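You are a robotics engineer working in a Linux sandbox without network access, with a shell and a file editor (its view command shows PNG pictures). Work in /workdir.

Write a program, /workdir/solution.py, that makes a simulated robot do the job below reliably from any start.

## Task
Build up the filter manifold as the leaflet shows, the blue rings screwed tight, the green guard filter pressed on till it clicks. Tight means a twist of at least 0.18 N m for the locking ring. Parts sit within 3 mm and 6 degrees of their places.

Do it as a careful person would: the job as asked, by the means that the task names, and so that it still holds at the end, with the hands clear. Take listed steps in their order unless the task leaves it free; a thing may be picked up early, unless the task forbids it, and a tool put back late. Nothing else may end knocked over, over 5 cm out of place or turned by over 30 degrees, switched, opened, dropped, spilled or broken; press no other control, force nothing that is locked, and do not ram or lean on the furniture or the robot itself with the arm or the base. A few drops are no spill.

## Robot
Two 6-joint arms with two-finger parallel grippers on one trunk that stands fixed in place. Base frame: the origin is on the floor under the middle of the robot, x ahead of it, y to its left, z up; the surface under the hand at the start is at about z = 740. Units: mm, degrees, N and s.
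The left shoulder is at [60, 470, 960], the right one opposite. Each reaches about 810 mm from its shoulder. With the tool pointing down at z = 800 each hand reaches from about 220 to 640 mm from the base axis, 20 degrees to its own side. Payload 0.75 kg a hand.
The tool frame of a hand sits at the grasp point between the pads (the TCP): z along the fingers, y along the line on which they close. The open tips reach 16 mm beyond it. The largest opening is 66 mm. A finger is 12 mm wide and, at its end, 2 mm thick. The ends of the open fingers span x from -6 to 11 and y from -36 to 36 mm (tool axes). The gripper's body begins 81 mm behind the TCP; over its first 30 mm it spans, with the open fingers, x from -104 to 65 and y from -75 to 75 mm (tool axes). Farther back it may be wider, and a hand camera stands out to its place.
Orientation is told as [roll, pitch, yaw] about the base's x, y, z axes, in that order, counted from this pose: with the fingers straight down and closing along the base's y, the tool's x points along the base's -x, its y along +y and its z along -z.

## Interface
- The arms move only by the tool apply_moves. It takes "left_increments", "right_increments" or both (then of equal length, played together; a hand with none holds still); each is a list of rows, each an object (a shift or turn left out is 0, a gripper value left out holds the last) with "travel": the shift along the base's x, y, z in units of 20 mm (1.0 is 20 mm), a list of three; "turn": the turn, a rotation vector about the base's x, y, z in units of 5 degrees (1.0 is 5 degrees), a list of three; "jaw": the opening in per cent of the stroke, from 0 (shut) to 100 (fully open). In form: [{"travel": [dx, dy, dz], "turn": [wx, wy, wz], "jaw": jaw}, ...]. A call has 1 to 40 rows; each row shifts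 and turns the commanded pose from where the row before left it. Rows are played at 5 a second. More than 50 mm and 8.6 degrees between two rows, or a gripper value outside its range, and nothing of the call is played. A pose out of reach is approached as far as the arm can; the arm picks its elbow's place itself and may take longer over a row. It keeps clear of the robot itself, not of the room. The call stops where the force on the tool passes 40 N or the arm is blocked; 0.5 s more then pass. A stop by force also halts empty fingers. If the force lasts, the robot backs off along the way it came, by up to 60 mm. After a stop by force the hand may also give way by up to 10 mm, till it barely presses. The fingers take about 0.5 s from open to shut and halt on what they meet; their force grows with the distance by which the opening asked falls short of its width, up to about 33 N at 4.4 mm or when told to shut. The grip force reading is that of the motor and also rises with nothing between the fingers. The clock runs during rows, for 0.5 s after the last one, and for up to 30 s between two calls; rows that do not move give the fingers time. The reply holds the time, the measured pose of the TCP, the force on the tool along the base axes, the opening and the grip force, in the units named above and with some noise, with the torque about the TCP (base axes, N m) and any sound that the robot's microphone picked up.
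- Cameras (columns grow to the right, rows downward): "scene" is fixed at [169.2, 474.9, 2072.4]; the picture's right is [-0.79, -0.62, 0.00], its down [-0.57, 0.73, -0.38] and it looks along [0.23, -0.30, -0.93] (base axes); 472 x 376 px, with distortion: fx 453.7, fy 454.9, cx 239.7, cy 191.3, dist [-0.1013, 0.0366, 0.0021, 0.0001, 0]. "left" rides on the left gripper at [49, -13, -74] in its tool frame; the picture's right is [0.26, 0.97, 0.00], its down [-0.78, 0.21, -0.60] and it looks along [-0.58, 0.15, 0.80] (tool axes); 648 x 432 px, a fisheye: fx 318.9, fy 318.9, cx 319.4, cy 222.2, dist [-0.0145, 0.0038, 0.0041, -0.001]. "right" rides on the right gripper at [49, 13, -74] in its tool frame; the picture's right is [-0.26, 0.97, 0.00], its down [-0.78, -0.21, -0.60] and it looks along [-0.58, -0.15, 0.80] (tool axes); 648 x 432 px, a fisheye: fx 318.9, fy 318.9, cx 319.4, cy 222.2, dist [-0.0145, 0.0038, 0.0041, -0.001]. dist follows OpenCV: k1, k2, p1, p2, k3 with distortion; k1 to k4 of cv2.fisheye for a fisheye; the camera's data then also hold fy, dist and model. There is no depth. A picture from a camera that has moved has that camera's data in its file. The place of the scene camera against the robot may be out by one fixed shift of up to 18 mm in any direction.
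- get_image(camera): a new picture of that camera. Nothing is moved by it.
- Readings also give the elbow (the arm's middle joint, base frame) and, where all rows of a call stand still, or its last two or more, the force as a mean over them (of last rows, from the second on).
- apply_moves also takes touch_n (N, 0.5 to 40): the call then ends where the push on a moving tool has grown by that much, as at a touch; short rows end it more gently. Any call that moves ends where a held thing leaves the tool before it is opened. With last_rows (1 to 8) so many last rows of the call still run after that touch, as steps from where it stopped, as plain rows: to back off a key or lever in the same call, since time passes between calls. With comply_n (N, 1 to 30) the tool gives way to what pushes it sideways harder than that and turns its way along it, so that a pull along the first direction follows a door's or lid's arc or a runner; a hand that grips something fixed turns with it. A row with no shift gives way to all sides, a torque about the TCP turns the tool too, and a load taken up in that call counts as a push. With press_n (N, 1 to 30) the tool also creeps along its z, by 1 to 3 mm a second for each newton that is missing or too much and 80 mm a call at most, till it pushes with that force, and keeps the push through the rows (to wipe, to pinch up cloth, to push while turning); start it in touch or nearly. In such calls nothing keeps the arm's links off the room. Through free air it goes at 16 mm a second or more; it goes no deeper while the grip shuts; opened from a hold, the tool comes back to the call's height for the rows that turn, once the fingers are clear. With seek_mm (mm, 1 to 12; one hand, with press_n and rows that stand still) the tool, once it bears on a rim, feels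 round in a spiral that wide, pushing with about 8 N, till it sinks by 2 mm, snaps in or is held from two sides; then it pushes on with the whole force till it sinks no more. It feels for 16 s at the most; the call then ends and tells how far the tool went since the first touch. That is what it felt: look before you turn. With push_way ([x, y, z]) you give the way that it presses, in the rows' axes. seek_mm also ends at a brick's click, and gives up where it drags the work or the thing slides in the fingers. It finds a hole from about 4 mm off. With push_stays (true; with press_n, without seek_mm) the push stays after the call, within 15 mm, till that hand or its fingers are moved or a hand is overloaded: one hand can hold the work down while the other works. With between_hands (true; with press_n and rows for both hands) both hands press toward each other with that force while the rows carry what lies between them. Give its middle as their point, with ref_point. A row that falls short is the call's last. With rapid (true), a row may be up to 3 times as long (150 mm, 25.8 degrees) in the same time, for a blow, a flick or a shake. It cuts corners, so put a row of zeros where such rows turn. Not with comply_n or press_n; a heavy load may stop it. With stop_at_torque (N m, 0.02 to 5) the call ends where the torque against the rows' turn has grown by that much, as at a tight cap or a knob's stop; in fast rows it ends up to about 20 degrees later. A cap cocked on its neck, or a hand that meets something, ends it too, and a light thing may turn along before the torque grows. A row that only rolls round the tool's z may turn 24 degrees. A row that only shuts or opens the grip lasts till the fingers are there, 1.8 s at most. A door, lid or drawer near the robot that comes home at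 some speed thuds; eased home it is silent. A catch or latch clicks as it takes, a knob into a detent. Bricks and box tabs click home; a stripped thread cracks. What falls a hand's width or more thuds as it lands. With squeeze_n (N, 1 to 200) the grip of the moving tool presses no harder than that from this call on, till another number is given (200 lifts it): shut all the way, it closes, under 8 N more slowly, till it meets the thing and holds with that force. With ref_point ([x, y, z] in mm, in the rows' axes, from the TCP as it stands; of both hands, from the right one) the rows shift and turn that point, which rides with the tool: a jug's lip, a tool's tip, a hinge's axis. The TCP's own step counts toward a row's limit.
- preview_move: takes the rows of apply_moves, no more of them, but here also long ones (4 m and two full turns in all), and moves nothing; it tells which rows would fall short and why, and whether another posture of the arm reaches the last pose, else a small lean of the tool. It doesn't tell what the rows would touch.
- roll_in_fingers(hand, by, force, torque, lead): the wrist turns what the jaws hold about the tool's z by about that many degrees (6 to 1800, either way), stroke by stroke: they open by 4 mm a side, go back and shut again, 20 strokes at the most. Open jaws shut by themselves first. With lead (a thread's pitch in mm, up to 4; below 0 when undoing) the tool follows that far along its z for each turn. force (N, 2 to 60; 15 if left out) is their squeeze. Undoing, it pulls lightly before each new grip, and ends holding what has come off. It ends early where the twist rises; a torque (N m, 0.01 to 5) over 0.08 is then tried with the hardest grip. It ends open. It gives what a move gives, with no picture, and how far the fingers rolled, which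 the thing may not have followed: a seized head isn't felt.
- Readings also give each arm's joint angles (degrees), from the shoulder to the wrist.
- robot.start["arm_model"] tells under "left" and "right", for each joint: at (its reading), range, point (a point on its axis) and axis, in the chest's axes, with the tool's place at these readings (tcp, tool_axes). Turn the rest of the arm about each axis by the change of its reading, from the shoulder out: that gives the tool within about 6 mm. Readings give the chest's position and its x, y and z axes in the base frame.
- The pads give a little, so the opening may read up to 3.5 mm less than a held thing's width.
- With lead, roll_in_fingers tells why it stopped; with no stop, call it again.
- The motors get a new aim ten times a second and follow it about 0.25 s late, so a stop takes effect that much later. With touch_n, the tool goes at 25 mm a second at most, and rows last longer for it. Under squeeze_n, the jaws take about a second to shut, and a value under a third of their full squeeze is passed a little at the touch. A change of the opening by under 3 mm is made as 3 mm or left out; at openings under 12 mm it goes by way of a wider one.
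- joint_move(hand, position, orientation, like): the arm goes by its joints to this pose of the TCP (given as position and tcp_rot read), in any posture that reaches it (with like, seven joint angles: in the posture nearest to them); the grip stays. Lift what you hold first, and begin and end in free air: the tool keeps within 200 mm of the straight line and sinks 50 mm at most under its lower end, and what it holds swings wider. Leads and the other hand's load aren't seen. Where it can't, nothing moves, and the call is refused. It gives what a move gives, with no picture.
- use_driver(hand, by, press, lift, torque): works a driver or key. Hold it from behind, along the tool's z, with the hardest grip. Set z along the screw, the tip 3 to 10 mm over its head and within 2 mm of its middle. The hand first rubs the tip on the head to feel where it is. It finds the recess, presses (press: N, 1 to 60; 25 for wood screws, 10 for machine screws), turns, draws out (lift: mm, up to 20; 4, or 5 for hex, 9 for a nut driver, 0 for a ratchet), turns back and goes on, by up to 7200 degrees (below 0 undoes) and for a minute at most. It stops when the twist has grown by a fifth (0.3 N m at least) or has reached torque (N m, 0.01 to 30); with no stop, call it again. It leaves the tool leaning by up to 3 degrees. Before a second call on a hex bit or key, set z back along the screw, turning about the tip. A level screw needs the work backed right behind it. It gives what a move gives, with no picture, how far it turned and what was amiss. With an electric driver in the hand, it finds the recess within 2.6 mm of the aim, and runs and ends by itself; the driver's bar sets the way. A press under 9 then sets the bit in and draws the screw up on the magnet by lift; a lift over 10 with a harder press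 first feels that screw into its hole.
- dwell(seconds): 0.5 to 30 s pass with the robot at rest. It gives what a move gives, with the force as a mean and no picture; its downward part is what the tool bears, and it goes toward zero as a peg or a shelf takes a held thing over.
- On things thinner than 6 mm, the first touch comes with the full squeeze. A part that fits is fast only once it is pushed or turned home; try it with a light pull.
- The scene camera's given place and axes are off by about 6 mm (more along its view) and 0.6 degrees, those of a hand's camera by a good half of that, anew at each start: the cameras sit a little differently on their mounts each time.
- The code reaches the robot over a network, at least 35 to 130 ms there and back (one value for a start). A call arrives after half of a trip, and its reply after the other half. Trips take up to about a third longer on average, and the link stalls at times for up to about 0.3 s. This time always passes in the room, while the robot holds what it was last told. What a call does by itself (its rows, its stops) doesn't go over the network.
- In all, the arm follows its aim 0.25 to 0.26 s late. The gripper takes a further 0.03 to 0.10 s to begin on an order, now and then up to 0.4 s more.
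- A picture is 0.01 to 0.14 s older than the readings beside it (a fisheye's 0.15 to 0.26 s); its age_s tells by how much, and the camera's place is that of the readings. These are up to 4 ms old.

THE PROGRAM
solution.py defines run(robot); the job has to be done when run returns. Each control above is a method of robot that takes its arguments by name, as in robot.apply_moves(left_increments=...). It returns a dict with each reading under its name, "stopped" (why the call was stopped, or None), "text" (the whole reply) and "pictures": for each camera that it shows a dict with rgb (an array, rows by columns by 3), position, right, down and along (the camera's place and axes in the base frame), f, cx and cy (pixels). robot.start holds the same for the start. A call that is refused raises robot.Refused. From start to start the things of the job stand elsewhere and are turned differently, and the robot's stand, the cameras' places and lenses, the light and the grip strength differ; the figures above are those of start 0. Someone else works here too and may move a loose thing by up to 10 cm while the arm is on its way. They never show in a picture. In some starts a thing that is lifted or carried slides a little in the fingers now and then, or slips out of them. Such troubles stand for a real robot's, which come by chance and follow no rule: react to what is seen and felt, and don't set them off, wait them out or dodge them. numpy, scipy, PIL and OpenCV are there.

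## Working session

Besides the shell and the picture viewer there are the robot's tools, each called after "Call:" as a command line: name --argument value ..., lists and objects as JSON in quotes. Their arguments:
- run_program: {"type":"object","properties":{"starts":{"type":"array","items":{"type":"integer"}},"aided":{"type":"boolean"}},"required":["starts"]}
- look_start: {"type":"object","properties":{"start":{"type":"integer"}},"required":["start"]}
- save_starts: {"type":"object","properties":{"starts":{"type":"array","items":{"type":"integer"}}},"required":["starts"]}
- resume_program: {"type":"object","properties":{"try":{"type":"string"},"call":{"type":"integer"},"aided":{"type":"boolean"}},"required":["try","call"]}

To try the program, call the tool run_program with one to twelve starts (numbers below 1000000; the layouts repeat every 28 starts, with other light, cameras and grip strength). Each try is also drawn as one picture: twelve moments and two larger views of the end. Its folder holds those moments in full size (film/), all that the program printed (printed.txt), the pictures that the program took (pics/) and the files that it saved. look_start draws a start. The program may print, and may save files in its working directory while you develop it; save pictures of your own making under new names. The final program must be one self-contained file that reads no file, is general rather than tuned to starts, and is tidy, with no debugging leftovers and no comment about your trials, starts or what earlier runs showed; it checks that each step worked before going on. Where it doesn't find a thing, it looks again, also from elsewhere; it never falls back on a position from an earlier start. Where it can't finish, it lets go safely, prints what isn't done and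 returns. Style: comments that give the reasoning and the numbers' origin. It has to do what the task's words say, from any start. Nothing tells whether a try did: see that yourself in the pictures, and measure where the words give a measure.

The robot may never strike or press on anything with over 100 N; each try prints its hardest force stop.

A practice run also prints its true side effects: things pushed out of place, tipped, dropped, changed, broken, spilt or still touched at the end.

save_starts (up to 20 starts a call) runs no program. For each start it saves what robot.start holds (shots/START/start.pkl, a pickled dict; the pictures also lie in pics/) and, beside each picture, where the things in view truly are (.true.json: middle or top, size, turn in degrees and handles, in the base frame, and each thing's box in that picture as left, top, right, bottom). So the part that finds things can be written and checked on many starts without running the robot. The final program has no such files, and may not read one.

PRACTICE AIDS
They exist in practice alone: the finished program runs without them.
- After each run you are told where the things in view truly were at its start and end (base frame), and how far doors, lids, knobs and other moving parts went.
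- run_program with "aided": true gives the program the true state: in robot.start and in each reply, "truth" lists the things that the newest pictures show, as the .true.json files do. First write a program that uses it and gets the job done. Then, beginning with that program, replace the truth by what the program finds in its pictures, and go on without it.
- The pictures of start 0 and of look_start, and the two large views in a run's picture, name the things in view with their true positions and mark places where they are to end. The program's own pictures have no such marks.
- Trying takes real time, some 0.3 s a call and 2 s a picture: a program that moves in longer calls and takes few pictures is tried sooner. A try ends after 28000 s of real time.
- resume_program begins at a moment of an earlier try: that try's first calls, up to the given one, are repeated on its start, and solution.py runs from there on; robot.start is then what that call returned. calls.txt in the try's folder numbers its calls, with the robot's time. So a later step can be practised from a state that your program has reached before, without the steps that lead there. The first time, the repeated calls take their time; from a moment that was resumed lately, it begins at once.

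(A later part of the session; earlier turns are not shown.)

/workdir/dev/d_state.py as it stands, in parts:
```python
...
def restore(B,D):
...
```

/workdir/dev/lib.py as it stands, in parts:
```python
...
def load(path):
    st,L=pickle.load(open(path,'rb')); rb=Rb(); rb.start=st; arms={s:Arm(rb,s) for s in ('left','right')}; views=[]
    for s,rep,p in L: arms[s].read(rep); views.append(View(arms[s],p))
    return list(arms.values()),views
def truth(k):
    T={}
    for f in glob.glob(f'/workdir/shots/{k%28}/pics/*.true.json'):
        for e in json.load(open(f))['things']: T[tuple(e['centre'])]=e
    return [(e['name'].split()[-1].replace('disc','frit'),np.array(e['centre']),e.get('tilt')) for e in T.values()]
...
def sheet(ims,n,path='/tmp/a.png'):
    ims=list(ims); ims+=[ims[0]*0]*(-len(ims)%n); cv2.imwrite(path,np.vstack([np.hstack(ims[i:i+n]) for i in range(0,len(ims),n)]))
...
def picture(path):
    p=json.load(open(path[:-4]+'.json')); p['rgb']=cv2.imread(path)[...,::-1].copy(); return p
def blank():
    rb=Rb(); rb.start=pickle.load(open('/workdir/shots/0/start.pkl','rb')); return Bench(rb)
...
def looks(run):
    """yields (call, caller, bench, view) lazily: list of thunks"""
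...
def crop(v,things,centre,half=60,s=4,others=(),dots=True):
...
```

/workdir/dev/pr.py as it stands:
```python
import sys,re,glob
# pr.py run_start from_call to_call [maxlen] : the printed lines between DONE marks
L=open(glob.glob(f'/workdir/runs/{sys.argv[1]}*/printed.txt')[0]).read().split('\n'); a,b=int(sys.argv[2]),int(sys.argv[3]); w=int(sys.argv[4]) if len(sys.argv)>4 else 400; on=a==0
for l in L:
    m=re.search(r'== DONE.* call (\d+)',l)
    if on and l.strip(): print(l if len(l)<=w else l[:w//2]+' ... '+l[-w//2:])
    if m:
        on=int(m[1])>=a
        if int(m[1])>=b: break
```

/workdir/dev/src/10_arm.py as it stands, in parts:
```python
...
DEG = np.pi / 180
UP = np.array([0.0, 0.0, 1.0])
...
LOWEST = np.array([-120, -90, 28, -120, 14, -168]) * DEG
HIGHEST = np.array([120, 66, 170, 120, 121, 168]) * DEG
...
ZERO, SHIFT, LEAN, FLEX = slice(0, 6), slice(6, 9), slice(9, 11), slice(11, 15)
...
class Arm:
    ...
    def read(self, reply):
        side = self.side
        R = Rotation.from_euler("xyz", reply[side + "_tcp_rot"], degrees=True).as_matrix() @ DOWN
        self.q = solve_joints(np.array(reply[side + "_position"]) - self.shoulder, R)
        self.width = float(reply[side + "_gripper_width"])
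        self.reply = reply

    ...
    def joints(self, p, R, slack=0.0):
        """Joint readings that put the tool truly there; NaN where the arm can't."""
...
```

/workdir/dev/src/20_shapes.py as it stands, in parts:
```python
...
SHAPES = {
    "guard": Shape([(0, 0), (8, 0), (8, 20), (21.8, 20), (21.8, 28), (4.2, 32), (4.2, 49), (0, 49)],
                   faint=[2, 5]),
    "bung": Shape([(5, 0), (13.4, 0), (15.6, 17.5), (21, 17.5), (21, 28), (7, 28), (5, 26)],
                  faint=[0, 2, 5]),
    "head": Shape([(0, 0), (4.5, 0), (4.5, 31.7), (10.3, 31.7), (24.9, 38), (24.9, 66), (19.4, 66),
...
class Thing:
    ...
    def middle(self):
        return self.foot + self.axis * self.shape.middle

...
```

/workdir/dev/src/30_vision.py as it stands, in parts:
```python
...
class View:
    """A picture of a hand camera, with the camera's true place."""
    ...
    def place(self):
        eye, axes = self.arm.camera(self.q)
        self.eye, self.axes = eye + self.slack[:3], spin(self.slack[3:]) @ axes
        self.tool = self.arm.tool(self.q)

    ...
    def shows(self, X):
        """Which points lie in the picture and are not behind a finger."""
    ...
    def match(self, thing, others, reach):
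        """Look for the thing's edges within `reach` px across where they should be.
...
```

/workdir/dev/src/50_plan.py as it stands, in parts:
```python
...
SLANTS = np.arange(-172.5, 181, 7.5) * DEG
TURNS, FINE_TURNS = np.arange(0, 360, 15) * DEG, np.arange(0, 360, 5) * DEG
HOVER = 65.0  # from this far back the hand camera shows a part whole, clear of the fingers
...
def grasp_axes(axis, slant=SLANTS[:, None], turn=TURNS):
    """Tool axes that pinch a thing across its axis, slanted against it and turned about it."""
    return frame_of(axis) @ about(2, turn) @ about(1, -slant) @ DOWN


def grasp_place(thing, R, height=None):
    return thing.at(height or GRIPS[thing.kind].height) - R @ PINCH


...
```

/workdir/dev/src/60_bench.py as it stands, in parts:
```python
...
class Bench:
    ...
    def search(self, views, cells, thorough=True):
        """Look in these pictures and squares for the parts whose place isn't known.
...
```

```bash
cd /workdir/dev; cat src/10_arm.py | sed -n 1,200p; cat > /tmp/t5.py <<'E'
exec(open('/workdir/dev/lib.py').read())
for k in (7,): 
    for t in truth(k): 
        if t[0]=='head': print(t)
E
python3 /tmp/t5.py; python3 pr.py 044_start63 0 12 200
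```

```text
import collections
import contextlib
import functools
import itertools

import cv2
import numpy as np
from scipy.ndimage import map_coordinates
from scipy.optimize import least_squares
from scipy.spatial import ConvexHull
from scipy.spatial.transform import Rotation

DEG = np.pi / 180
UP = np.array([0.0, 0.0, 1.0])
TABLE = 740.0  # the bench top; the arms are calibrated against it, so it is 740 by definition


class Trouble(Exception):
    """A step did not work; the caller looks again and tries anew."""


class Unseen(Trouble):
    """No arm can get a view of a place."""


# ----------------------------------------------------------------------------- geometry

def unit(v):
    return v / (np.linalg.norm(v, axis=-1, keepdims=True) + 1e-12)


def angle(a, b):
    return np.arccos(np.clip((a * b).sum(-1), -1, 1))


def about(axis, turn):
    """Rotation matrices about x, y or z (0, 1, 2) for any array of angles."""
    turn = np.asarray(turn, float)
    i, j = (axis + 1) % 3, (axis + 2) % 3
    R = np.zeros(turn.shape + (3, 3))
    R[..., axis, axis] = 1
    R[..., i, i] = R[..., j, j] = np.cos(turn)
    R[..., j, i], R[..., i, j] = np.sin(turn), -np.sin(turn)
    return R


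def spin(vector):
    return Rotation.from_rotvec(vector).as_matrix()


def spin_between(R_from, R_to):
    return Rotation.from_matrix(R_to @ np.swapaxes(R_from, -1, -2)).as_rotvec()


def nearest_rotation(M):
    u, _, vt = np.linalg.svd(M)
    return u @ vt


def frame_of(axis):
    """A frame with z along the axis and y level."""
    y = np.cross(UP, axis)
    y = unit(y) if np.linalg.norm(y) > 0.05 else unit(np.cross(axis, [1.0, 0, 0]))
    return np.array([np.cross(y, axis), y, axis]).T


# ----------------------------------------------------------------------------- arms

# Link lengths and joint ranges are those of robot.start["arm_model"]. The joints are waist,
# shoulder, elbow, forearm roll, wrist pitch and wrist roll. The elbow keeps 17 degrees from
# straight and the wrist 14 from straight, where the robot's own controller stalls.
UPPER_ARM, FOREARM, HAND = np.array([60.0, 0, 300]), 300.0, 199.7
LOWEST = np.array([-120, -90, 28, -120, 14, -168]) * DEG
HIGHEST = np.array([120, 66, 170, 120, 121, 168]) * DEG
TOOL_IN_HAND = np.array([[0, 0, 1.0], [0, 1, 0], [-1, 0, 0]])
DOWN = np.diag([-1.0, 1, -1])  # the tool at roll, pitch and yaw 0

STIFFNESS = np.array([65.0, 250, 230, 35, 85, 10])  # N m per rad, from pushing on the bench
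FRICTION_SHOWN = 0.55  # the share of a joint's friction that shows in the force reading
IDLE_TORQUE = np.array([0, -0.06, -0.03, 0, 0, 0])  # what it shows at rest, per N m on the shoulder
TRUST_FELT = np.array([0, 0.2, 0.2, 0, 0.3, 0])  # for the other joints it is too noisy
CUBE = np.array(list(itertools.product(np.linspace(-1, 1, 11), repeat=3)))
# Samples of the chance errors in a step: the command is rounded (0.4 mm), and friction varies.
JITTER = np.linalg.qr(np.random.default_rng(0).normal(size=(9, 9)))[0] * 3 * np.r_[[0.4] * 3, [0.12] * 6]
JITTER = np.vstack([JITTER, -JITTER])

# What the calibration finds for each arm, and the spread to expect of it (mm, rad, rad per N m).
ZERO, SHIFT, LEAN, FLEX = slice(0, 6), slice(6, 9), slice(9, 11), slice(11, 15)
LENS_SHIFT, LENS_TURN = slice(15, 18), slice(18, 21)
ERROR_SPREAD = np.r_[[2.5 * DEG] * 6, [4.0] * 3, [0.5 * DEG] * 2,
                     np.array([0.1, 0.1, 0.3, 0.4]) * DEG, 3.2, 2.0, 3.5, [0.25 * DEG] * 3]


def links(q):
    """Elbow, wrist and TCP (from the shoulder), the tool's axes and the joints' axes."""
    upper = about(2, q[..., 0]) @ about(1, q[..., 1])
    fore = upper @ about(1, q[..., 2] - np.pi / 2)
    rolled = fore @ about(0, q[..., 3])
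    hand = rolled @ about(1, q[..., 4]) @ about(0, q[..., 5])
    elbow = upper @ UPPER_ARM
    wrist = elbow + FOREARM * fore[..., 0]
    axes = np.stack([UP + 0 * elbow, upper[..., 1], upper[..., 1], fore[..., 0], rolled[..., 1],
                     hand[..., 0]], -2)
    return elbow, wrist, wrist + HAND * hand[..., 0], hand @ TOOL_IN_HAND, axes


def solve_joints(p, R):
    """Elbow-up joints for tool poses given from the shoulder; a straight arm beyond reach."""
    wrist = p - HAND * R[..., 2]
    d, upper = np.linalg.norm(wrist, axis=-1), np.linalg.norm(UPPER_ARM)
    crank = np.arctan2(UPPER_ARM[0], UPPER_ARM[2])
    rise = np.arccos(np.clip((upper ** 2 + d ** 2 - FOREARM ** 2) / (2 * upper * d), -1, 1))
    bend = np.arccos(np.clip((upper ** 2 + FOREARM ** 2 - d ** 2) / (2 * upper * FOREARM), -1, 1))
    waist = np.arctan2(wrist[..., 1], wrist[..., 0])
    shoulder = np.arctan2(np.hypot(wrist[..., 0], wrist[..., 1]), wrist[..., 2]) - rise - crank
    elbow = np.pi - bend + crank
    fore = about(2, waist) @ about(1, shoulder + elbow - np.pi / 2)
    M = np.swapaxes(fore, -1, -2) @ R @ TOOL_IN_HAND.T
    return np.stack([waist, shoulder, elbow, np.arctan2(M[..., 1, 0], -M[..., 2, 0]),
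                     np.arccos(np.clip(M[..., 0, 0], -1, 1)),
                     np.arctan2(M[..., 0, 1], M[..., 0, 2])], -1)


def weight_torques(q):
    """Rough torques (N m) of the arm's weight on shoulder, elbow, forearm roll and wrist pitch."""
    elbow, wrist, tcp, _, axes = links(q)
    hand = 9.0 * 0.45 * (tcp - wrist)  # about 9 N a link, near its middle
    fore = hand + 9.0 * 1.5 * (wrist - elbow)
    moments = np.stack([fore + 9.0 * 2.5 * elbow, fore, hand, hand], -2)
    return (np.cross(moments, -UP) * axes[..., 1:5, :]).sum(-1) / 1000


def friction(q):
    """How far each joint trails its command while it slides, measured by stepping the command.

    The shoulder's gear binds the more, the more weight it bears."""
    return np.array([0.16, 0.15 + 0.078 * abs(weight_torques(q)[0]), 0.47, 0.14, 0.19, 0.15]) * DEG


class Arm:
    """One arm. Joint values are always those that the motors read; poses are true ones."""

    def __init__(self, robot, side):
        self.robot, self.side = robot, side
        self.sign = 1 if side == "left" else -1
        self.shoulder = np.array([60.0, 470 * self.sign, 960])
        # The hand camera as the task gives it, with the digits that the pictures' data add.
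        self.lens = np.array([48.5, -12.85 * self.sign, -73.7])
        self.lens_axes = nearest_rotation(np.array([[0.2559 * self.sign, 0.9667, 0],
                                                    [-0.7759, 0.2053 * self.sign, -0.5966],
                                                    [-0.5767, 0.1528 * self.sign, 0.8025]]).T)
        self.error = np.zeros(len(ERROR_SPREAD))
        self.lag = np.zeros(6)  # how far the command is thought to be ahead of each joint
        self.load = None  # the part in the fingers, in the tool's frame
        self.sounds = []
        self.other = None
        self.read(robot.start)

    def read(self, reply):
        side = self.side
        R = Rotation.from_euler("xyz", reply[side + "_tcp_rot"], degrees=True).as_matrix() @ DOWN
        self.q = solve_joints(np.array(reply[side + "_position"]) - self.shoulder, R)
        self.width = float(reply[side + "_gripper_width"])
        self.reply = reply

    def _base(self, error):
        return self.shoulder + error[SHIFT], spin([*error[LEAN], 0])

    def tool(self, q=None, error=None):
        """True place and axes of the tool."""
        error = self.error if error is None else error
        q = (self.q if q is None else q) + error[ZERO]
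        q[..., 1:5] += error[FLEX] * weight_torques(q)
        origin, lean = self._base(error)
        _, _, p, R, _ = links(q)
        return origin + p @ lean.T, lean @ R

    def camera(self, q, error=None):
        error = self.error if error is None else error
        p, R = self.tool(q, error)
        return (p + R @ (self.lens + error[LENS_SHIFT]),
                R @ spin(error[LENS_TURN]) @ self.lens_axes)

    def joints(self, p, R, slack=0.0):
        """Joint readings that put the tool truly there; NaN where the arm can't."""
        origin, lean = self._base(self.error)
        bent = solve_joints((p - origin) @ lean, lean.T @ R)
        q = bent.copy()
        for _ in range(2):
            q[..., 1:5] = bent[..., 1:5] - self.error[FLEX] * weight_torques(q)
        q -= self.error[ZERO]
        return np.where(((q >= LOWEST - slack) & (q <= HIGHEST + slack)).all(-1, keepdims=True), q, np.nan)

    def call(self, rows, **options):
        try:
            self.read(self.robot.apply_moves(**{self.side + "_increments": rows}, **options))
        except self.robot.Refused as refusal:
            raise Trouble("a move was refused: %s" % refusal)
        command = self.other.q + self.other.lag  # it stays, even if the other arm has been pushed
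        self.other.read(self.reply)
('head', array([528., 309., 765.]), 90)
('head', array([673.,  41., 773.]), 0)
('head', array([433., 305., 765.]), 90)
== DONE survey  call 51 t 105.4 cpu 48
```

```bash
cd /workdir/dev; cat > /tmp/t5.py <<'E'
exec(open('/workdir/dev/lib.py').read())
for k in range(28): 
    print(k,' '.join('(%.0f %.0f %.0f|%s)'%(*t[1],t[2]) for t in truth(k) if t[0]=='head'))
L=looks('044_start63'); ims=[]
B=restore(blank(),pickle.load(open('/workdir/runs/044_start63/ck_304.pkl','rb'))[1])
h=[t for t in B.loose if t.kind=='head'][0]
for n,caller,D,get in L[:24]:
    _,arm,v=get(); v=View(B.arms[arm.side=='right'],picture(sorted(glob.glob('/workdir/runs/044_start63/pics/*.png'),key=lambda p:int(os.path.basename(p).split('_')[0]))[-len(L):][len(ims)])) if 0 else v
    v.arm=B.arms[arm.side=='right']; v.place()
    if v.shows(h.middle[None])[0] and np.linalg.norm(v.eye-h.middle)<330: ims.append(crop(v,[h],h.middle,60,2.5,dots=False))
sheet(ims[:8],4)
E
python3 /tmp/t5.py
```

```text
0 (770 306 773|0) (528 48 773|0) (596 177 779|1)
1 (623 44 773|0) (434 475 773|0) (454 358 773|180)
2 (660 468 773|0) (520 323 773|0) (571 52 773|0)
3 (516 269 759|61) (571 -26 773|0) (398 93 773|0)
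4 (655 222 773|0) (564 -52 773|0) (593 389 773|0)
5 (454 46 773|0) (343 253 773|0) (565 194 773|0)
6 (666 463 773|180) (613 421 773|0) (578 245 777|0)
7 (528 309 765|90) (673 41 773|0) (433 305 765|90)
8 (650 291 773|180) (413 334 773|0) (541 4 773|180)
9 (584 -31 773|0) (611 96 773|0) (557 -172 773|180)
10 (493 121 773|0) (379 43 773|0) (443 -179 773|0)
11 (411 424 773|0) (626 334 773|0) (508 106 765|90)
12 (522 367 773|0) (672 264 759|61) (603 365 773|0)
13 (640 456 773|0) (571 -26 773|0) (669 224 781|147)
14 (295 330 773|0) (486 414 773|0) (509 -7 773|0)
15 (295 393 773|0) (451 197 765|90) (382 -105 773|0)
16 (569 247 779|0) (632 89 765|90) (391 131 765|90)
17 (450 148 773|0) (420 336 773|0) (542 75 773|0)
18 (469 114 759|61) (555 382 773|0) (454 1 773|0)
19 (630 64 759|61) (518 -93 773|0) (486 262 773|0)
20 (641 527 773|0) (524 -58 773|0) (580 136 773|0)
21 (348 253 765|89) (564 202 773|0) (301 313 773|0)
22 (599 331 773|0) (496 147 779|0) (414 56 773|0)
23 (545 446 773|0) (665 230 773|180) (471 206 773|0)
24 (501 268 773|0) (404 100 773|0) (457 393 773|0)
25 (516 98 759|61) (626 456 773|0) (495 233 773|0)
26 (527 246 773|0) (400 76 773|0) (592 117 779|0)
27 (606 122 773|0) (597 298 773|0) (624 418 773|0)
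```

View /tmp/a.png

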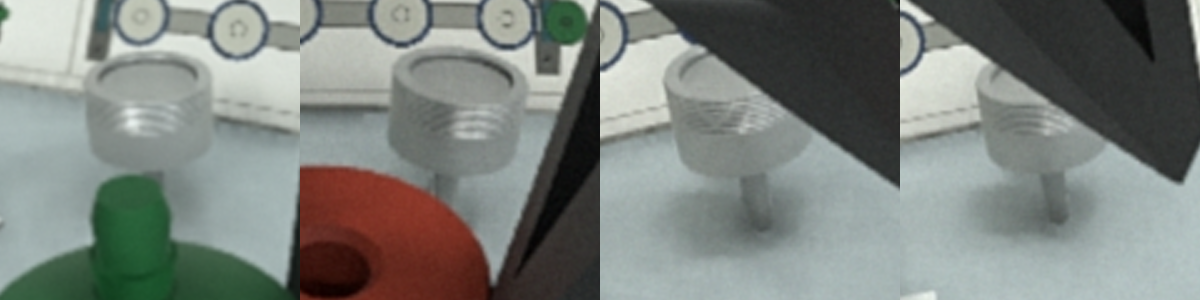

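```bash
cd /workdir/dev; sed -n 200,340p src/10_arm.py; cat > /tmp/t5.py <<'E'
exec(open('/workdir/dev/lib.py').read())
B=restore(blank(),pickle.load(open('/workdir/runs/044_start63/ck_304.pkl','rb'))[1])
h=[t for t in B.loose if t.kind=='head'][0]; arm=B.arms[0]
print(np.degrees(arm.error[ZERO]),arm.error[SHIFT])
R=grasp_axes(h.axis,turn=FINE_TURNS); p=grasp_place(h,R); back=R[...,2]
ways=np.stack([p,p-HOVER*back,p+UP*45]); q=arm.joints(ways,np.stack([R]*3),slack=1)/DEG
m=np.minimum(q-LOWEST/DEG,HIGHEST/DEG-q).min((0,3))
for i,s in enumerate(SLANTS):
    if 30<abs(s/DEG)<80:
        j=np.nanargmax(np.nan_to_num(m[i],nan=-99)); print('%.0f turn %.0f margin %.1f'%(s/DEG,FINE_TURNS[j]/DEG,m[i,j]),q[:,i,j].round().ravel())
for k in range(28):
    d=[(min(np.hypot(t[1][0]-60,abs(t[1][1])-470),9999),t[0]) for t in truth(k) if t[0] in SHAPES]
    print(k,' '.join('%s %.0f'%(n,x) for x,n in sorted(d)[::-1][:3]),end=' | ')
E
python3 /tmp/t5.py
```

```text
        self.other.read(self.reply)
        self.other.lag = command - self.other.q
        self.sounds.append(str(self.reply.get("heard")))
        if self.load is not None and self.width < 0.55 * GRIPS[self.load.kind].width:
            kind, self.load = self.load.kind, None
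            raise Trouble("the %s slipped out of the fingers" % kind)
        return self.reply

    def play(self, commands, turning=True, jaw=None, **options):
        """Take the command through these joint sets, one a row; gives why it stopped, if it did."""
        if not np.isfinite(commands).all():
            raise Trouble("out of the %s arm's reach" % self.side)
        way = [self.q + self.lag]
        for command in commands:  # a row may shift by 50 mm and turn by 8.6 degrees at most
            _, _, p, R, _ = links(np.array([way[-1], command]))
            count = max(np.linalg.norm(p[1] - p[0]) / 46, np.linalg.norm(spin_between(*R)) / (8 * DEG))
            way += list(np.linspace(way[-1], command, int(count) + 2)[1:])
        _, _, p, R, _ = links(np.array(way))
        # The robot rounds each row's shift to 0.1 mm; rounding the sum keeps that from adding up.
        rows = [{"travel": (shift / 20).tolist()} for shift in np.diff(np.round(p - p[0], 1), axis=0)]
        for row, turn in zip(rows, spin_between(R[:-1], R[1:]) if turning else ()):
            row["turn"] = (turn / (5 * DEG)).tolist()
        if jaw is not None:
            rows[0]["jaw"] = float(np.clip(jaw / 0.66, 0, 100))
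        for first in range(0, len(rows), 40):
            self.lag = np.zeros(6)  # a stop or a slip sets the command back to where the arm is
            stopped = self.call(rows[first:first + 40], **options)["stopped"]
            if stopped:
                return stopped
        self.lag = commands[-1] - self.q
        return None

    def follow(self, legs, jaw=None, rest=True, force=0.0, **options):
        """Go through (joints, mm per row) legs, the command leading each joint by its friction.

        To come to rest the lead is taken back at the end, so that no joint creeps on. With a
        force, the tool bears down with that on what it holds."""
        if not np.isfinite([goal for goal, _ in legs]).all():
            raise Trouble("out of the %s arm's reach" % self.side)
        start, commands = self.q, []
        for goal, step in legs:
            _, _, p, R, _ = links(np.linspace(start, goal, 5))
            count = 4 * max(np.linalg.norm(np.diff(p, axis=0), axis=1).max() / step,
                            np.linalg.norm(spin_between(R[:-1], R[1:]), axis=1).max()
                            / (min(step, 18) * 0.36 * DEG))
            # The command's jitter does the last quarter of it.
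            lead = 0.75 * np.clip((goal - start) / (0.3 * DEG), -1, 1) * friction(goal)
            lead += self.yielding(goal, PINCH, force)
            commands += list(np.linspace(start, goal, int(count) + 2)[1:] + lead)
            slid, start = np.abs(goal - start) > 1.2 * DEG, goal
        stopped = self.play(commands + [commands[-1]] * (1 + rest) + [start] * rest, jaw=jaw, **options)
        if stopped:
            raise Trouble("the %s arm was stopped: %s" % (self.side, stopped))
        if not force:
            # The arm's sag changes on the way, so the command is now best known from where the
            # joints that slid have come to rest, and from the torques.
            self.lag = np.clip(np.where(slid, lead * (not rest), self.lag), -friction(self.q), friction(self.q))
            self.lag += 2.5 * TRUST_FELT * (self.felt() - self.lag)

    def nudge(self, point, way, force=0.0):
        """Move a point that rides with the tool by a short way, and bear down on it with this force.

        A joint only slides once its command is more than its friction away, and till then the
        others move the tool astray. So the shift of the command is chosen by what all the joints
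        will make of it. It is not turned, which would more than double its jitter."""
        levers, band, was = self.levers(point), friction(self.q), self.q
        _, _, (here, p), (axes, R), _ = links(np.array([self.q, self.q + self.lag]))
        ahead = solve_joints(p + way + np.eye(4, 3, -1), R)
        wanted, per_mm = solve_joints(here + way, axes) - self.q, ahead[1:] - ahead[0]
        if not ahead[:, 2].min() > LOWEST[2] - 12 * DEG:
            raise Trouble("out of the %s arm's reach" % self.side)
        slack = ahead[0] - self.q - self.yielding(self.q, point, force)
        jitter, best = JITTER[:, :3] @ per_mm + JITTER[:, 3:] * band, (wanted - slack)[:3]
        for size in (2.0, 0.5, 0.12):
            shifts = (best + size * DEG * CUBE) @ np.linalg.inv(per_mm[:, :3])
            pull = slack + (shifts @ per_mm)[:, None] + jitter
            slides = pull - 0.96 * np.clip(pull, -band, band)  # within its friction a joint creeps by 4 %
            misses = ((slides - wanted) @ levers * (1, 1, 0.5)) ** 2
            choice = shifts[(misses.sum(2).mean(1) + 0.002 * (shifts ** 2).sum(1)).argmin()]
            best = choice @ per_mm[:, :3]
        count = int(np.linalg.norm(way) / 8 + np.linalg.norm(choice) / 16) + 1
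        stopped = self.play(solve_joints(p + np.linspace(0, way + choice, count + 1)[1:], R), turning=False)
        if stopped:
            raise Trouble("the %s arm was stopped: %s" % (self.side, stopped))
        if self.bearing() < 2:  # the tool is free, so the joints that slid trail by just their friction
            edge = np.where(np.abs(self.q - was) > 0.2 * DEG, np.sign(self.q - was) * band,
                            np.clip(self.lag, -band, band))
            self.lag += 0.5 * (edge - self.lag)
        self.lag += TRUST_FELT * (self.felt() - self.lag)

    def aim(self, command, step):
        """Take the command itself to these joints, whatever the arm does."""
        start = self.q + self.lag
        count = int(np.nan_to_num(np.linalg.norm(links(command)[2] - links(start)[2])) / step) + 2
        return self.play(np.linspace(start, command, count)[1:])

    def at(self, point):
        """Where a point is that rides with the tool."""
        p, R = self.tool()
        return p + R @ point

    def levers(self, point):
        """How far such a point moves (mm) per radian of each joint."""
        p, R = self.tool(self.q + np.eye(7, 6, -1) * 1e-4)
        places = p + R @ point
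        return (places[1:] - places[0]) / 1e-4

    def torques(self):
        """The joints' torques (N m) beyond the arm's weight, worked back from the force reading."""
        elbow, wrist, _, _, axes = links(self.q)
        arms = np.cross(axes, wrist - np.array([0 * elbow, 0 * elbow, elbow, wrist, wrist, wrist]))
        torques = -arms @ self.reply[self.side + "_contact_force"] / 1000 - axes @ self.reply[self.side + "_ft_torque"]
        return torques - IDLE_TORQUE * abs(weight_torques(self.q)[0])

    def felt(self):
        """How far each command is ahead of its joint, going by the torques."""
        torques, band = self.torques(), friction(self.q)
        rubbing = np.clip(torques / (FRICTION_SHOWN * STIFFNESS), -band, band)
        return rubbing + torques / STIFFNESS - FRICTION_SHOWN * rubbing

    def bearing(self):
        """About the force (N) with which the tool bears down: the shoulder's torque beyond its friction."""
        beyond = self.torques()[1] - FRICTION_SHOWN * STIFFNESS[1] * friction(self.q)[1]
        return -1000 * beyond / self.levers(np.zeros(3))[1, 2]

    def yielding(self, q, point, force):
        """How far the joints give way when such a point bears down with this force."""
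        p, R = self.tool(q + np.eye(7, 6, -1) * 1e-4)
        heights = (p + R @ point)[:, 2]
        return force * (heights[0] - heights[1:]) / 1e-4 / 1000 / STIFFNESS

    def sideways(self):
        """The way that the waist moves the hand."""
        return np.array([-np.sin(self.q[0]), np.cos(self.q[0]), 0])
[ 1.1   0.73  0.12 -3.1  -0.34 -0.03] [0.2  1.98 2.04]
-75 turn 125 margin -7.1 [ -29.   73.   47. -112.   29.  -54.  -26.   60.   73. -125.   38.  -36.  -29.   66.   51. -109.   28.  -58.]
-68 turn 130 margin -3.8 [ -31.   69.   49. -102.   19.  -66.  -29.   55.   75. -124.   26.  -41.  -31.   63.   53.  -93.   19.  -75.]
-60 turn 135 margin -1.7 [ -33.   68.   48.  -61.   12. -109.  -32.   52.   74. -109.   13.  -60.  -33.   62.   50.  -49.   14. -122.]
-52 turn 135 margin -3.4 [ -33.   69.   39.  -24.   22. -146.  -32.   52.   67.  -46.   14. -123.  -33.   64.   41.  -20.   25. -150.]
-45 turn 140 margin -8.7 [ -35.   75.   24.   -3.   37. -170.  -35.   53.   58.   -7.   24. -166.  -35.   70.   25.   -3.   41. -171.]
-38 turn 145 margin -16.7 [-36.  79.  11.   4.  52. 180. -36.  59.  43.   4.  41. 179. -36.  75.  11.   4.  56. 180.]
38 turn 325 margin -16.7 [-36.  79.  11.   4.  52.  -0. -36.  60.  39.   4.  43.  -1. -36.  75.  11.   4.  57.  -0.]
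45 turn 325 margin -12.5 [-36.  78.  16.   4.  41.  -0. -36.  54.  56.   5.  25.  -1. -36.  74.  16.   4.  45.  -0.]
52 turn 320 margin -3.3 [-35.  69.  39. -10.  21.  17. -34.  51.  67. -25.  11.  33. -35.  64.  40.  -8.  24.  15.]
60 turn 315 margin -1.9 [ -33.   68.   46.  -56.   13.   66.  -32.   52.   73. -105.   13.  116.  -33.   62.   48.  -45.   15.   54.]
68 turn 310 margin -3.1 [ -31.   69.   49.  -99.   19.  111.  -29.   54.   75. -122.   25.  138.  -31.   63.   52.  -90.   18.  102.]
75 turn 305 margin -6.6 [ -29.   73.   47. -111.   29.  125.  -26.   59.   73. -124.   38.  143.  -29.   66.   51. -107.   28.  121.]
0 head 729 funnel 721 bung 630 | 1 head 706 funnel 616 lid 557 | 2 funnel 685 ring 663 head 660 | 3 head 677 funnel 630 lid 609 | 4 head 655 funnel 647 head 645 | 5 bung 622 funnel 608 head 579 | 6 funnel 703 funnel 701 head 606 | 7 head 748 lid 706 funnel 626 | 8 head 670 head 617 bung 611 | 9 head 684 head 666 funnel 659 | 10 funnel 649 lid 575 head 556 | 11 bung 689 lid 642 lid 585 | 12 funnel 682 funnel 668 head 646 | 13 funnel 682 head 677 head 657 | 14 head 645 ring 615 funnel 589 | 15 funnel 611 bung 544 funnel 490 | 16 head 687 funnel 628 funnel 616 | 17 funnel 651 head 623 funnel 571 | 18 head 613 lid 609 funnel 587 | 19 head 700 funnel 645 funnel 623 | 20 lid 673 lid 631 head 621 | 21 funnel 571 head 571 lid 524 | 22 lid 636 funnel 608 head 557 | 23 funnel 689 head 651 lid 632 | 24 funnel 722 lid 643 lid 613 | 25 funnel 692 bung 623 head 588 | 26 funnel 676 head 638 bung 581 | 27 funnel 702 ring 690 head 647 | 
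```

```bash
cd /workdir/dev; python3 -c "
import pickle
s=pickle.load(open('/workdir/shots/0/start.pkl','rb'))
m=s['arm_model']['left']
for j in (m['joints'] if isinstance(m,dict) and 'joints' in m else m): print(j if isinstance(j,dict) else (j,m[j]))
"; python3 pr.py 044_start66 0 400 190 | grep -n -A22 -m1 "does not sit right" | cut -c1-220
```

```text
('at', [34.68, 16.27, 0.0, 80.16, -0.04, 84.44, 34.47])
('range', [[-175.0, 175.0], [-104.0, 70.0], [0.0, 0.0], [2.0, 178.0], [-175.0, 175.0], [-105.0, 126.0], [-175.0, 175.0]])
('point', [[60.0, 470.0, -48.0], [60.0, 470.0, 0.0], [60.0, 470.0, 0.0], [176.1, 389.6, 271.3], [339.6, 276.6, 248.9], [421.3, 220.0, 237.7], [420.0, 221.0, 133.0]])
('axis', [[0.0, 0.0, -1.0], [0.569, 0.8223, 0.0], [0.0, 0.0, 0.0], [0.569, 0.8223, 0.0], [-0.8172, 0.5654, 0.112], [0.5691, 0.8223, 0.0007], [0.012, -0.0091, 0.9999]])
('slides', [False, False, False, False, False, False, False])
('tcp', [419.0, 221.8, 38.0])
('tool_axes', [[-0.9999, 0.0029, 0.0112], [0.003, 1.0, 0.0091], [-0.0112, 0.0091, -0.9999]])
```

```bash
cd /workdir/dev; grep -n "does not sit right\|trying again" ../runs/044_start66/printed.txt | head; n=$(grep -n -m1 "frit does not sit right" ../runs/044_start66/printed.txt | cut -d: -f1); sed -n "$((n-16)),$((n+6))p" ../runs/044_start66/printed.txt | cut -c1-400; echo; grep -h -B1 -A0 "^PLACED frit" ../runs/04[34]_*/printed.txt | grep -v "^--" | grep -v PLACED | sed 's/.*>//' | cut -c1-150
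```

```text
81:trying again: the head slipped out of the fingers
164:trying again: the frit does not sit right
167:trying again: the frit has moved up to something
170:trying again: the frit has moved up to something
173:trying again: the frit has moved up to something
176:trying again: the frit has moved up to something
179:trying again: the frit has moved up to something
182:trying again: the frit has moved up to something
185:trying again: the frit has moved up to something
188:trying again: the frit has moved up to something
PLACED frit [-0.5 -0.6  0.4] deg 1.9 0.82 74 1
== DONE fetch frit call 403 t 616.6 cpu 90
PLAN frit left [316.6  44.4 756.6] slant 15 cost 5.6 [441.   45.3 740.1]
hover [ 0.9  0.1 -0.5] deg 1.3 0.73
(-4.6 1.4 11.8|-0)(-0.8 0.3 3.2|0)(-0.4 0.5 0.2|0)shut [-0.1 -0.2  0.6] 34.30
inspect [-1.1  0.4  1.4] deg 2.4 0.67 w 34.30
 route [-6. 11. 48.  0.  0.  0.] cost 54
inspect [-0.3  0.4 -0.8] deg 4.5 0.78 w 34.30
 sight head [-1.6 -0.1  0. ] deg 0.8 0.71 156
(0.2 -1.1 10.9|-9)(-0.9 -0.0 4.0|-6)(-0.7 -0.2 2.1|-5)(0.2 0.5 2.3|-1)(-0.0 -0.0 0.8|-4) >(-0.0 -0.1 6.8|-4)(0.8 -1.3 5.2|0)(1.3 -1.6 5.1|2) sight head [ 0.2  1.3 -0.6] deg 1.2 0.79 119
PLACED frit [-0.9 -1.7  2.2] deg 6.2 0.77 76 1
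 sight head [-0.1  0.2  1.2] deg 1.4 0.60 286
PLACED frit [-1.  -1.2  2. ] deg 6.9 0.00 172 2
 route [ 0. -0.  0.  0. -0. 40.] cost 40
 sight head [ 0.1 -0.5  0. ] deg 0.7 0.63 446
PLACED frit [-0.7 -1.5  1.6] deg 6.0 0.66 254 3
trying again: the frit does not sit right
PLAN frit left [440.7  43.7 851.5] slant 15 cost 5.2 level 0 [441.   45.3 740.1]
hover [ 0.5 -0.5 -0.1] deg 0.1 0.76
trying again: the frit has moved up to something
PLAN frit left [441.3  43.2 851.4] slant 15 cost 5.2 level 0 [441.   45.3 740.1]
hover [-0.1 -0.3 -0.1] deg 0.1 0.78
trying again: the frit has moved up to something

(-0.6 -0.1 6.0|-5)(1.1 0.4 5.3|-2) sight head [2.  1.4 0.5] deg 0.6 0.66 130
(0.1 0.5 5.3|0)(0.3 0.6 3.0|-0)(-0.1 0.4 1.9|-0)(0.1 0.4 1.9|3) sight head [ 1.1  0.7 -1.1] deg 0.5 0.76 137
(0.7 -0.0 7.5|-3)(0.6 0.1 5.2|0)(0.7 0.1 5.2|1) sight head [ 0.1 -0.  -0.4] deg 1.2 0.60 127
(0.0 -0.1 7.3|-5)(0.6 -0.1 4.6|-4)(0.1 0.5 1.9|-1)(0.2 0.4 2.0|1) sight head [ 0.5  1.1 -2. ] deg 0.6 0.68 135
 sight head [-1.1  0.5  2.9] deg 1.0 0.64 347
 sight head [-0.3 -0.6 -0.9] deg 0.9 0.63 473
(0.1 0.4 7.2|-6)(0.5 -0.4 5.9|-2)(0.9 -0.5 5.8|0) sight head [ 0.5 -0.  -0.3] deg 0.9 0.69 151
 sight head [ 0.2 -0.6  1.3] deg 0.7 0.68 342
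(-0.7 -0.1 6.1|-8)(-0.9 0.0 2.0|-7)(-0.5 0.1 2.1|-5)(-0.2 0.2 0.3|-3) sight head [-0.1 -0.2 -0.7] deg 0.6 0.70 153
 sight head [-0.3  0.2  2.3] deg 0.8 0.71 355
(-0.4 -0.0 6.3|-6)(-0.5 -0.1 3.0|-3)(0.2 0.3 3.2|1) sight head [ 0.4  0.3 -0.6] deg 1.0 0.72 132
(0.2 0.1 7.5|-4)(0.5 0.3 5.3|-3)(1.5 -0.4 5.1|-1)(1.4 -0.4 5.0|0)(1.2 -0.4 5.0|-0) sight head [0.7 0.1 0.4] deg 1.1 0.81 146
(0.3 0.1 7.2|-0)(0.5 -0.1 5.1|-0)(1.8 -1.0 4.1|-1)(1.6 -0.9 4.0|-3)(1.5 -0.9 3.9|-2)(1.4 -1.0 4.0|-2)(0.6 -0.8 4.2|-3)(0.7 -0.8 4.1|-1)(0.2 -1.1 4.1|-
(-0.1 0.1 6.2|-0)(0.7 0.1 4.2|0)(-0.3 0.0 0.9|-0)(-0.1 0.2 0.7|1) sight head [ 0.4  0.3 -1.5] deg 0.5 0.76 144
(0.2 0.6 7.2|0)(1.3 0.8 5.7|2)(1.3 0.9 5.7|1) sight head [ 0.9  0.2 -0.6] deg 0.9 0.72 130
(0.0 -0.7 6.9|0)(0.4 -0.5 6.1|-0)(-0.2 -0.2 3.5|1)(0.0 -0.1 3.5|3) sight head [ 0.8 -0.6 -0.1] deg 0.5 0.77 132
(-0.1 -0.0 7.5|-1)(-1.5 0.1 3.8|-2)(-0.2 0.0 1.6|1)(0.7 -0.7 1.5|1) sight head [-0.   0.2 -0.6] deg 0.4 0.70 132
(0.8 -0.0 7.1|-1)(0.3 0.1 4.3|-2)(1.0 0.1 4.2|1) sight head [ 0.5  0.1 -0.4] deg 0.7 0.72 133
(0.2 -0.4 7.9|-1)(0.9 -0.1 5.8|-1)(1.6 -1.2 4.4|2)(1.9 -1.8 4.4|2) sight head [-0.6  0.5 -0.7] deg 1.1 0.69 139
(0.2 -0.2 6.9|-5)(-0.3 -0.4 4.3|-3)(0.3 -0.4 4.2|3) sight head [ 0.8 -0.5  0. ] deg 0.5 0.69 133
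(-0.2 -0.4 6.6|1)(-0.2 -0.5 4.3|1)(0.0 -0.4 2.2|-1)(1.1 -0.8 1.3|-0)(1.4 -0.8 1.1|4) sight head [ 0.2 -1.  -1.9] deg 0.9 0.72 134
(-0.3 -0.6 5.0|-4)(0.5 -0.6 4.4|-3)(0.3 -0.8 4.3|-1) sight head [ 0.1 -0.3 -0.3] deg 1.1 0.84 152
(-0.3 -0.3 6.9|0)(-0.4 -0.3 5.5|-0)(0.6 -0.3 3.5|1)(1.8 -0.4 3.2|2) sight head [ 0.3 -0.7  0.1] deg 1.0 0.71 133
(0.2 0.0 7.7|-3)(-1.1 -0.0 4.1|-3)(0.6 -2.2 2.5|2)(1.1 -2.0 2.4|2) sight head [ 1.9  1.  -0.1] deg 0.9 0.79 133
(0.4 -0.2 7.5|-2)(0.9 1.0 5.6|-1)(0.9 1.0 5.5|2) sight head [-0.9 -1.  -0.6] deg 1.3 0.71 120
(-0.4 -0.4 5.8|-0)(0.7 -0.5 3.7|-1)(0.4 -0.3 1.9|-0)(0.4 -0.4 1.3|1) sight head [-0.2  0.1 -1.1] deg 0.1 0.75 136
 sight head [-0.7  0.5  1.8] deg 0.9 0.68 337
(0.3 -0.6 7.5|-2)(0.0 -0.4 5.2|-2)(0.3 -0.7 3.3|2)(1.2 -0.9 3.3|3) sight head [ 0.2  0.  -0.4] deg 0.9 0.69 130
(0.2 -0.3 6.6|0)(1.1 -0.9 5.2|-0)(1.6 -1.1 5.0|1) sight head [-0.2 -0.3  0. ] deg 0.9 0.80 143
(0.4 0.4 6.9|0)(1.3 0.8 5.5|1)(1.4 0.8 5.6|3) sight head [0.5 0.8 0.3] deg 0.9 0.69 132
(-0.7 0.2 6.7|-3)(-0.2 0.7 4.3|-2)(0.8 0.3 4.6|2)(1.7 -0.9 3.2|1)(1.9 -0.9 3.1|2) sight head [-0.7 -0.7 -1.9] deg 0.9 0.79 129
 sight head [0.3 0.6 0.5] deg 0.7 0.66 300
(-0.2 -0.1 8.7|-2)(0.6 0.8 7.1|-1)(0.7 1.1 7.0|1) sight head [-0.1 -0.2 -0.4] deg 0.7 0.75 128
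(0.4 0.1 6.8|-0)(-0.1 0.2 3.9|0)(0.5 0.7 3.5|3) sight head [ 0.   0.1 -1.1] deg 0.9 0.67 131
(0.0 0.3 6.5|0)(0.2 0.2 5.6|1) sight head [-0.1  0.2 -0.6] deg 0.9 0.61 144
(-0.0 -0.1 6.8|-4)(0.8 -1.3 5.2|0)(1.3 -1.6 5.1|2) sight head [ 0.2  1.3 -0.6] deg 1.2 0.79 119
 sight head [-0.1  0.2  1.2] deg 1.4 0.60 286
 sight head [ 0.1 -0.5  0. ] deg 0.7 0.63 446
(-0.2 -0.3 6.5|0)(-0.3 -0.4 4.4|-1)(-0.1 -0.2 2.0|-1)(0.2 -0.4 1.5|4) sight head [ 1.2 -0.5 -0.2] deg 0.7 0.61 132
(-0.3 0.7 5.8|-1)(1.7 0.7 5.5|4) sight head [-0.2  0.8 -0.7] deg 1.1 0.60 125
(0.4 -0.2 7.4|-3)(0.8 -0.2 5.4|-0)(1.8 -0.5 4.3|1)(1.6 -0.5 4.3|1) sight head [-1.3  1.7 -0.8] deg 1.4 0.77 138
```

```bash
cd /workdir/dev; cat > /tmp/t6.py <<'E'
import re,glob,numpy as np,collections
rows=collections.defaultdict(list)
for f in sorted(glob.glob('/workdir/runs/04[34]_*/printed.txt')):
    L=open(f).read().split('\n')
    for i,l in enumerate(L):
        m=re.match(r' sight (\w+) \[(.*?)\] deg (\S+) (\S+) (\d+)',l)
        if m and L[i-1].startswith('inspect'):
            d=np.array(m[2].split(),float); rows[m[1]].append((float(m[4]),int(m[5]),np.hypot(*d[:2]),d[2],float(m[3]),f[-19:-12]))
for k,r in rows.items():
    r.sort(key=lambda x:(x[0]-.3)*x[1]); a=np.array([x[:5] for x in r])
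    print(k,len(r),'median',np.median(a,0).round(2),'p95 shift',np.percentile(a[:,2],95).round(1))
    print('   ',' '.join('(%.2f %d|%.1f)'%x[:3] for x in r[:9]))
    print('   big',' '.join('(%.2f %d|%.1f %s)'%(*x[:3],x[5]) for x in r if x[2]>2.6))
hv=collections.defaultdict(list)
for f in sorted(glob.glob('/workdir/runs/04[234]_*/printed.txt')):
    kind=None
    for l in open(f):
        m=re.match(r'PLAN (\w+)',l)
        if m: kind=m[1]
        m=re.search(r'hover \[(.*?)\] deg (\S+) (\S+)',l)
        if m: hv[kind].append((float(m[3]),np.linalg.norm(np.array(m[1].split(),float))))
        if l.startswith('== DONE'): kind='other'
for k,r in hv.items(): print(k,len(r),' '.join('%.2f/%.0f'%x for x in sorted(r)[:12]))
E
python3 /tmp/t6.py; n=$(grep -n -m1 "funnel does not sit right" ../runs/044_start70/printed.txt | cut -d: -f1); sed -n "$((n-16)),$((n+40))p" ../runs/044_start70/printed.txt | cut -c1-260
```

```text
nipple 12 median [ 0.7  45.5   0.27  0.1   0.  ] p95 shift 0.5
    (0.52 52|0.2) (0.62 42|0.1) (0.63 47|0.2) (0.66 44|0.1) (0.71 44|0.2) (0.74 42|0.6) (0.72 44|0.3) (0.72 44|0.4) (0.67 56|0.4)
   big 
cup 36 median [  0.61 108.     0.78   0.6    0.  ] p95 shift 1.6
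    (0.54 85|0.4) (0.54 89|0.8) (0.53 98|0.4) (0.61 74|0.5) (0.55 95|1.6) (0.57 88|0.5) (0.52 108|0.5) (0.59 97|0.3) (0.61 92|0.7)
   big 
bung 68 median [ 0.74 62.5   0.81 -0.3   0.  ] p95 shift 1.9
    (0.18 55|0.4) (0.13 23|2.7) (0.00 13|0.1) (0.27 59|0.3) (0.40 49|0.8) (0.53 22|0.7) (0.53 30|1.0) (0.56 29|0.6) (0.55 35|0.9)
   big (0.13 23|2.7 start62) (0.77 85|3.1 start65)
head 65 median [ 6.70e-01  1.05e+02  6.30e-01 -1.00e-01  8.00e-01] p95 shift 1.7
    (0.00 0|0.0) (0.00 0|0.0) (0.36 35|3.3) (0.45 41|0.7) (0.51 46|0.5) (0.48 66|0.6) (0.57 47|1.1) (0.65 38|0.5) (0.57 50|0.4)
   big (0.36 35|3.3 start70)
funnel 33 median [  0.75 156.     0.99   0.2    0.4 ] p95 shift 1.7
    (0.45 152|2.0) (0.71 134|0.1) (0.74 126|0.9) (0.65 159|0.4) (0.68 148|1.0) (0.65 164|0.6) (0.70 151|0.4) (0.67 164|1.4) (0.76 134|1.0)
   big 
unit 28 median [  0.76 121.5    0.72   0.35   0.6 ] p95 shift 1.8
    (0.22 140|0.7) (0.24 135|0.8) (0.71 64|1.8) (0.77 71|0.7) (0.76 88|0.1) (0.68 108|2.0) (0.76 107|1.0) (0.74 113|1.7) (0.78 104|1.0)
   big 
funnel 67 0.09/1 0.17/12 0.18/10 0.46/1 0.47/1 0.48/0 0.50/0 0.60/1 0.60/2 0.61/2 0.62/2 0.63/1
head 75 0.10/1 0.30/1 0.50/1 0.51/1 0.52/2 0.55/1 0.56/1 0.56/1 0.57/1 0.57/1 0.57/1 0.58/1
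guard 19 0.64/1 0.71/0 0.71/0 0.72/1 0.72/1 0.73/1 0.75/0 0.75/0 0.75/0 0.76/0 0.76/0 0.76/0
bung 56 0.68/2 0.73/0 0.73/1 0.74/0 0.76/1 0.77/0 0.77/0 0.78/0 0.78/1 0.78/1 0.78/1 0.78/1
frit 66 0.31/1 0.34/1 0.38/7 0.40/2 0.50/1 0.53/1 0.57/2 0.58/1 0.61/1 0.61/1 0.62/1 0.63/1
ring 48 0.70/0 0.72/1 0.72/1 0.73/1 0.73/1 0.74/0 0.74/1 0.74/1 0.74/1 0.74/1 0.75/0 0.75/1
other 191 0.15/0 0.16/0 0.17/0 0.17/0 0.17/0 0.20/0 0.20/10 0.21/0 0.24/4 0.25/0 0.26/10 0.30/0
lid 49 0.69/0 0.69/1 0.70/0 0.70/1 0.70/2 0.71/1 0.72/2 0.74/1 0.75/0 0.75/1 0.75/2 0.76/0
unit 2 0.59/1 0.63/1
PLAN funnel right [400.   -3.8 771. ] slant 30 cost 3.7 [437.6  36.7 739.6]
 route [ 0.  0.  0. -0. -0. 90.] cost 90
hover [-0.3  0.5  0.2] deg 0.2 0.76
(-1.9 4.1 10.2|0)(-0.6 0.6 4.6|-1)(0.2 0.0 0.9|-1)shut [0.4 0.1 1.5] 41.40
inspect [0.7 0.6 1.1] deg 0.3 0.71 w 41.40
 route [-55.  -5.  95.   0.   0.   0.] cost 110
inspect [0.5 0.8 1.5] deg 0.3 0.70 w 41.40
 sight head [ 3.1  1.1 -1.1] deg 0.4 0.36 35
(2.1 1.5 18.4|-0)(-1.6 1.9 3.4|-2)(-0.7 1.2 2.9|0)(0.6 0.5 1.8|-0)(-0.2 0.5 1.9|-1)(-0.1 0.4 1.9|-1)(0.0 0.3 1.9|-1)(0.4 0.3 2.0|-0)(0.4 0.3 1.9|-2)(0.3 0.3 1.8|-2)(0.3 0.3 1.7|-2)(0.3 0.3 1.6|-2)(-0.3 0.5 0.9|-3) >(-0.3 0.5 6.9|-3)(0.7 0.4 6.3|0)(1.6 0.3 6.3|
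PLACED funnel [2.  4.6 3.1] deg 7.0 0.55 230 1
 route [ 0.  0.  0. -0. -0. 40.] cost 40
 sight head [-1.1 -1.2  2.2] deg 0.9 0.73 114
PLACED funnel [2.1 4.6 1.9] deg 5.1 0.54 506 2
 route [-0. -0. 40. -0. -0. 40.] cost 80
 sight head [-0.6  0.1  0.5] deg 0.9 0.72 195
PLACED funnel [1.2 4.1 2. ] deg 1.0 0.48 768 3
trying again: the funnel does not sit right
PLAN funnel left [439.1  42.8 883.6] slant 15 cost 0.7 level 0 [437.6  36.7 739.6]
hover [-0.   0.1  0.4] deg 0.2 0.50
(-2.8 1.4 14.7|-0)(-0.5 0.7 5.9|0)(-1.6 0.0 -1.8|-3)(-0.5 -1.2 0.1|-0)shut [ 0.6 -0.9  1.2] 42.20
inspect [-1.1  0.3  5.2] deg 5.9 0.56 w 42.20
inspect [-0.8  0.2  4.1] deg 0.4 0.54 w 42.20
 sight head [ 1.3  0.3 -0.2] deg 0.9 0.65 85
(0.7 -0.3 15.1|-6)(0.2 -0.4 4.7|-5)(0.2 -0.1 0.8|-6) >(0.2 -0.2 6.8|-6)(-0.6 -0.3 2.9|-5)(0.5 0.3 2.4|-2)(0.9 0.4 2.2|-0)(1.2 0.4 2.1|-1)(0.8 0.2 2.0|-1)(0.8 0.2 2.0|-0)(0.5 0.1 1.7|-0)(0.5 0.2 1.7|0) sight head [-0.3 -0.3 -0.7] deg 0.3 0.48 65
PLACED funnel [-5.3 -0.7  0.9] deg 7.3 0.68 189 1
 route [ 0.  0.  0.  0. -0. 40.] cost 40
 sight head [-0.4 -0.1 -0.8] deg 1.0 0.68 122
PLACED funnel [-4.9  1.5  2.3] deg 5.0 0.57 470 2
 route [ 0.  0.  0. -9. 34. 35.] cost 50
 sight head [0.3 0.4 1. ] deg 0.8 0.74 168
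PLACED funnel [-4.4  1.   2.1] deg 1.7 0.51 744 3
trying again: the funnel does not sit right
PLAN funnel left [432.8  39.  883.1] slant 15 cost 0.7 level 0 [437.6  36.7 739.6]
 route [ 0. -0. 40.  0.  0.  0.] cost 40
hover [ 0.2 -0.  -0. ] deg 0.4 0.48
(-2.6 -0.2 9.6|-0)(-1.5 -0.2 3.4|-1)(-0.8 -0.1 0.5|1)shut [ 0.1 -0.2  1. ] 41.80
inspect [0.3 0.1 1.4] deg 0.5 0.61 w 41.80
inspect [ 0.5 -0.   1.4] deg 0.2 0.61 w 41.80
 sight head [ 0.1 -0.1 -0.1] deg 0.6 0.71 79
(0.5 0.4 14.9|-1)(-0.4 0.2 1.9|-1)(-0.2 0.2 1.0|-0) >(-0.2 0.2 7.0|-0)(-0.8 0.2 2.6|-1)(-0.0 -0.3 1.8|3)(-0.0 -0.3 1.8|2) sight head [ 0.  -0.4  0.2] deg 0.6 0.71 56
PLACED funnel [-1.1  0.4  0.9] deg 0.3 0.76 212 1
== DONE take_off call 556 t 819.1 cpu 93
PLAN ring left [404.6 315.3 748.8] slant 7 cost 1.7 [438.5 137.2 740.3]
 route [  0.  -0.   0. -13.   6. 109.] cost 110
hover [-0.5  0.1  0. ] deg 0.7 0.76
(-2.3 -0.1 12.6|-0)(-0.7 -0.0 5.4|0)(-0.2 0.4 0.8|-1)shut [1.4 0.7 1.2] 58.10
inspect [0.4 0.2 0.7] deg 0.8 0.67 w 58.10
 route [-6.  2. 50. -5.  2. 50.] cost 100
inspect [0.8 0.2 0.7] deg 0.2 0.67 w 58.10
 sight funnel [-0.4  0.1  0.3] deg 1.1 0.70 151
(1.6 0.6 24.8|-2)(-2.0 0.5 7.0|-1)(-1.2 0.2 2.9|0)(-0.2 0.2 1.3|-1) >(-0.2 0.2 8.8|-1)(-0.3 0.3 4.1|-2)(-1.1 0.2 -0.3|-1) >(-0.1 0.4 49.9|-1)(0.3 0.3 41.3|-1)(-0.4 1.1 31.2|-1)(-0.6 1.0 22.6|-1)(-0.7 1.5 13.2|-1)(-0.3 1.4 4.5|-0)(-0.6 0.5 0.1|-2) >end [-0.6  0
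 sight funnel [-0.1 -0.1  0.3] deg 1.8 0.46 190
PLACED ring [-0.6  1.3 -2. ] deg 2.7 0.73 131 1
== DONE fetch ring call 582 t 854.1 cpu 95
STROKES left slant 8 120.00 5.41
hover [-0.2  0.  -0.1] deg 0.9 0.76
(-0.6 -0.6 13.8|0)(-0.3 -0.7 2.7|0)(0.4 -0.2 1.0|-1)(0.5 -0.3 1.5|-1) stroke [1.8 0.7 1.6] 58.10 [ 0.7 -0.   0.5] [-5.2 -0.5 10.8]
```

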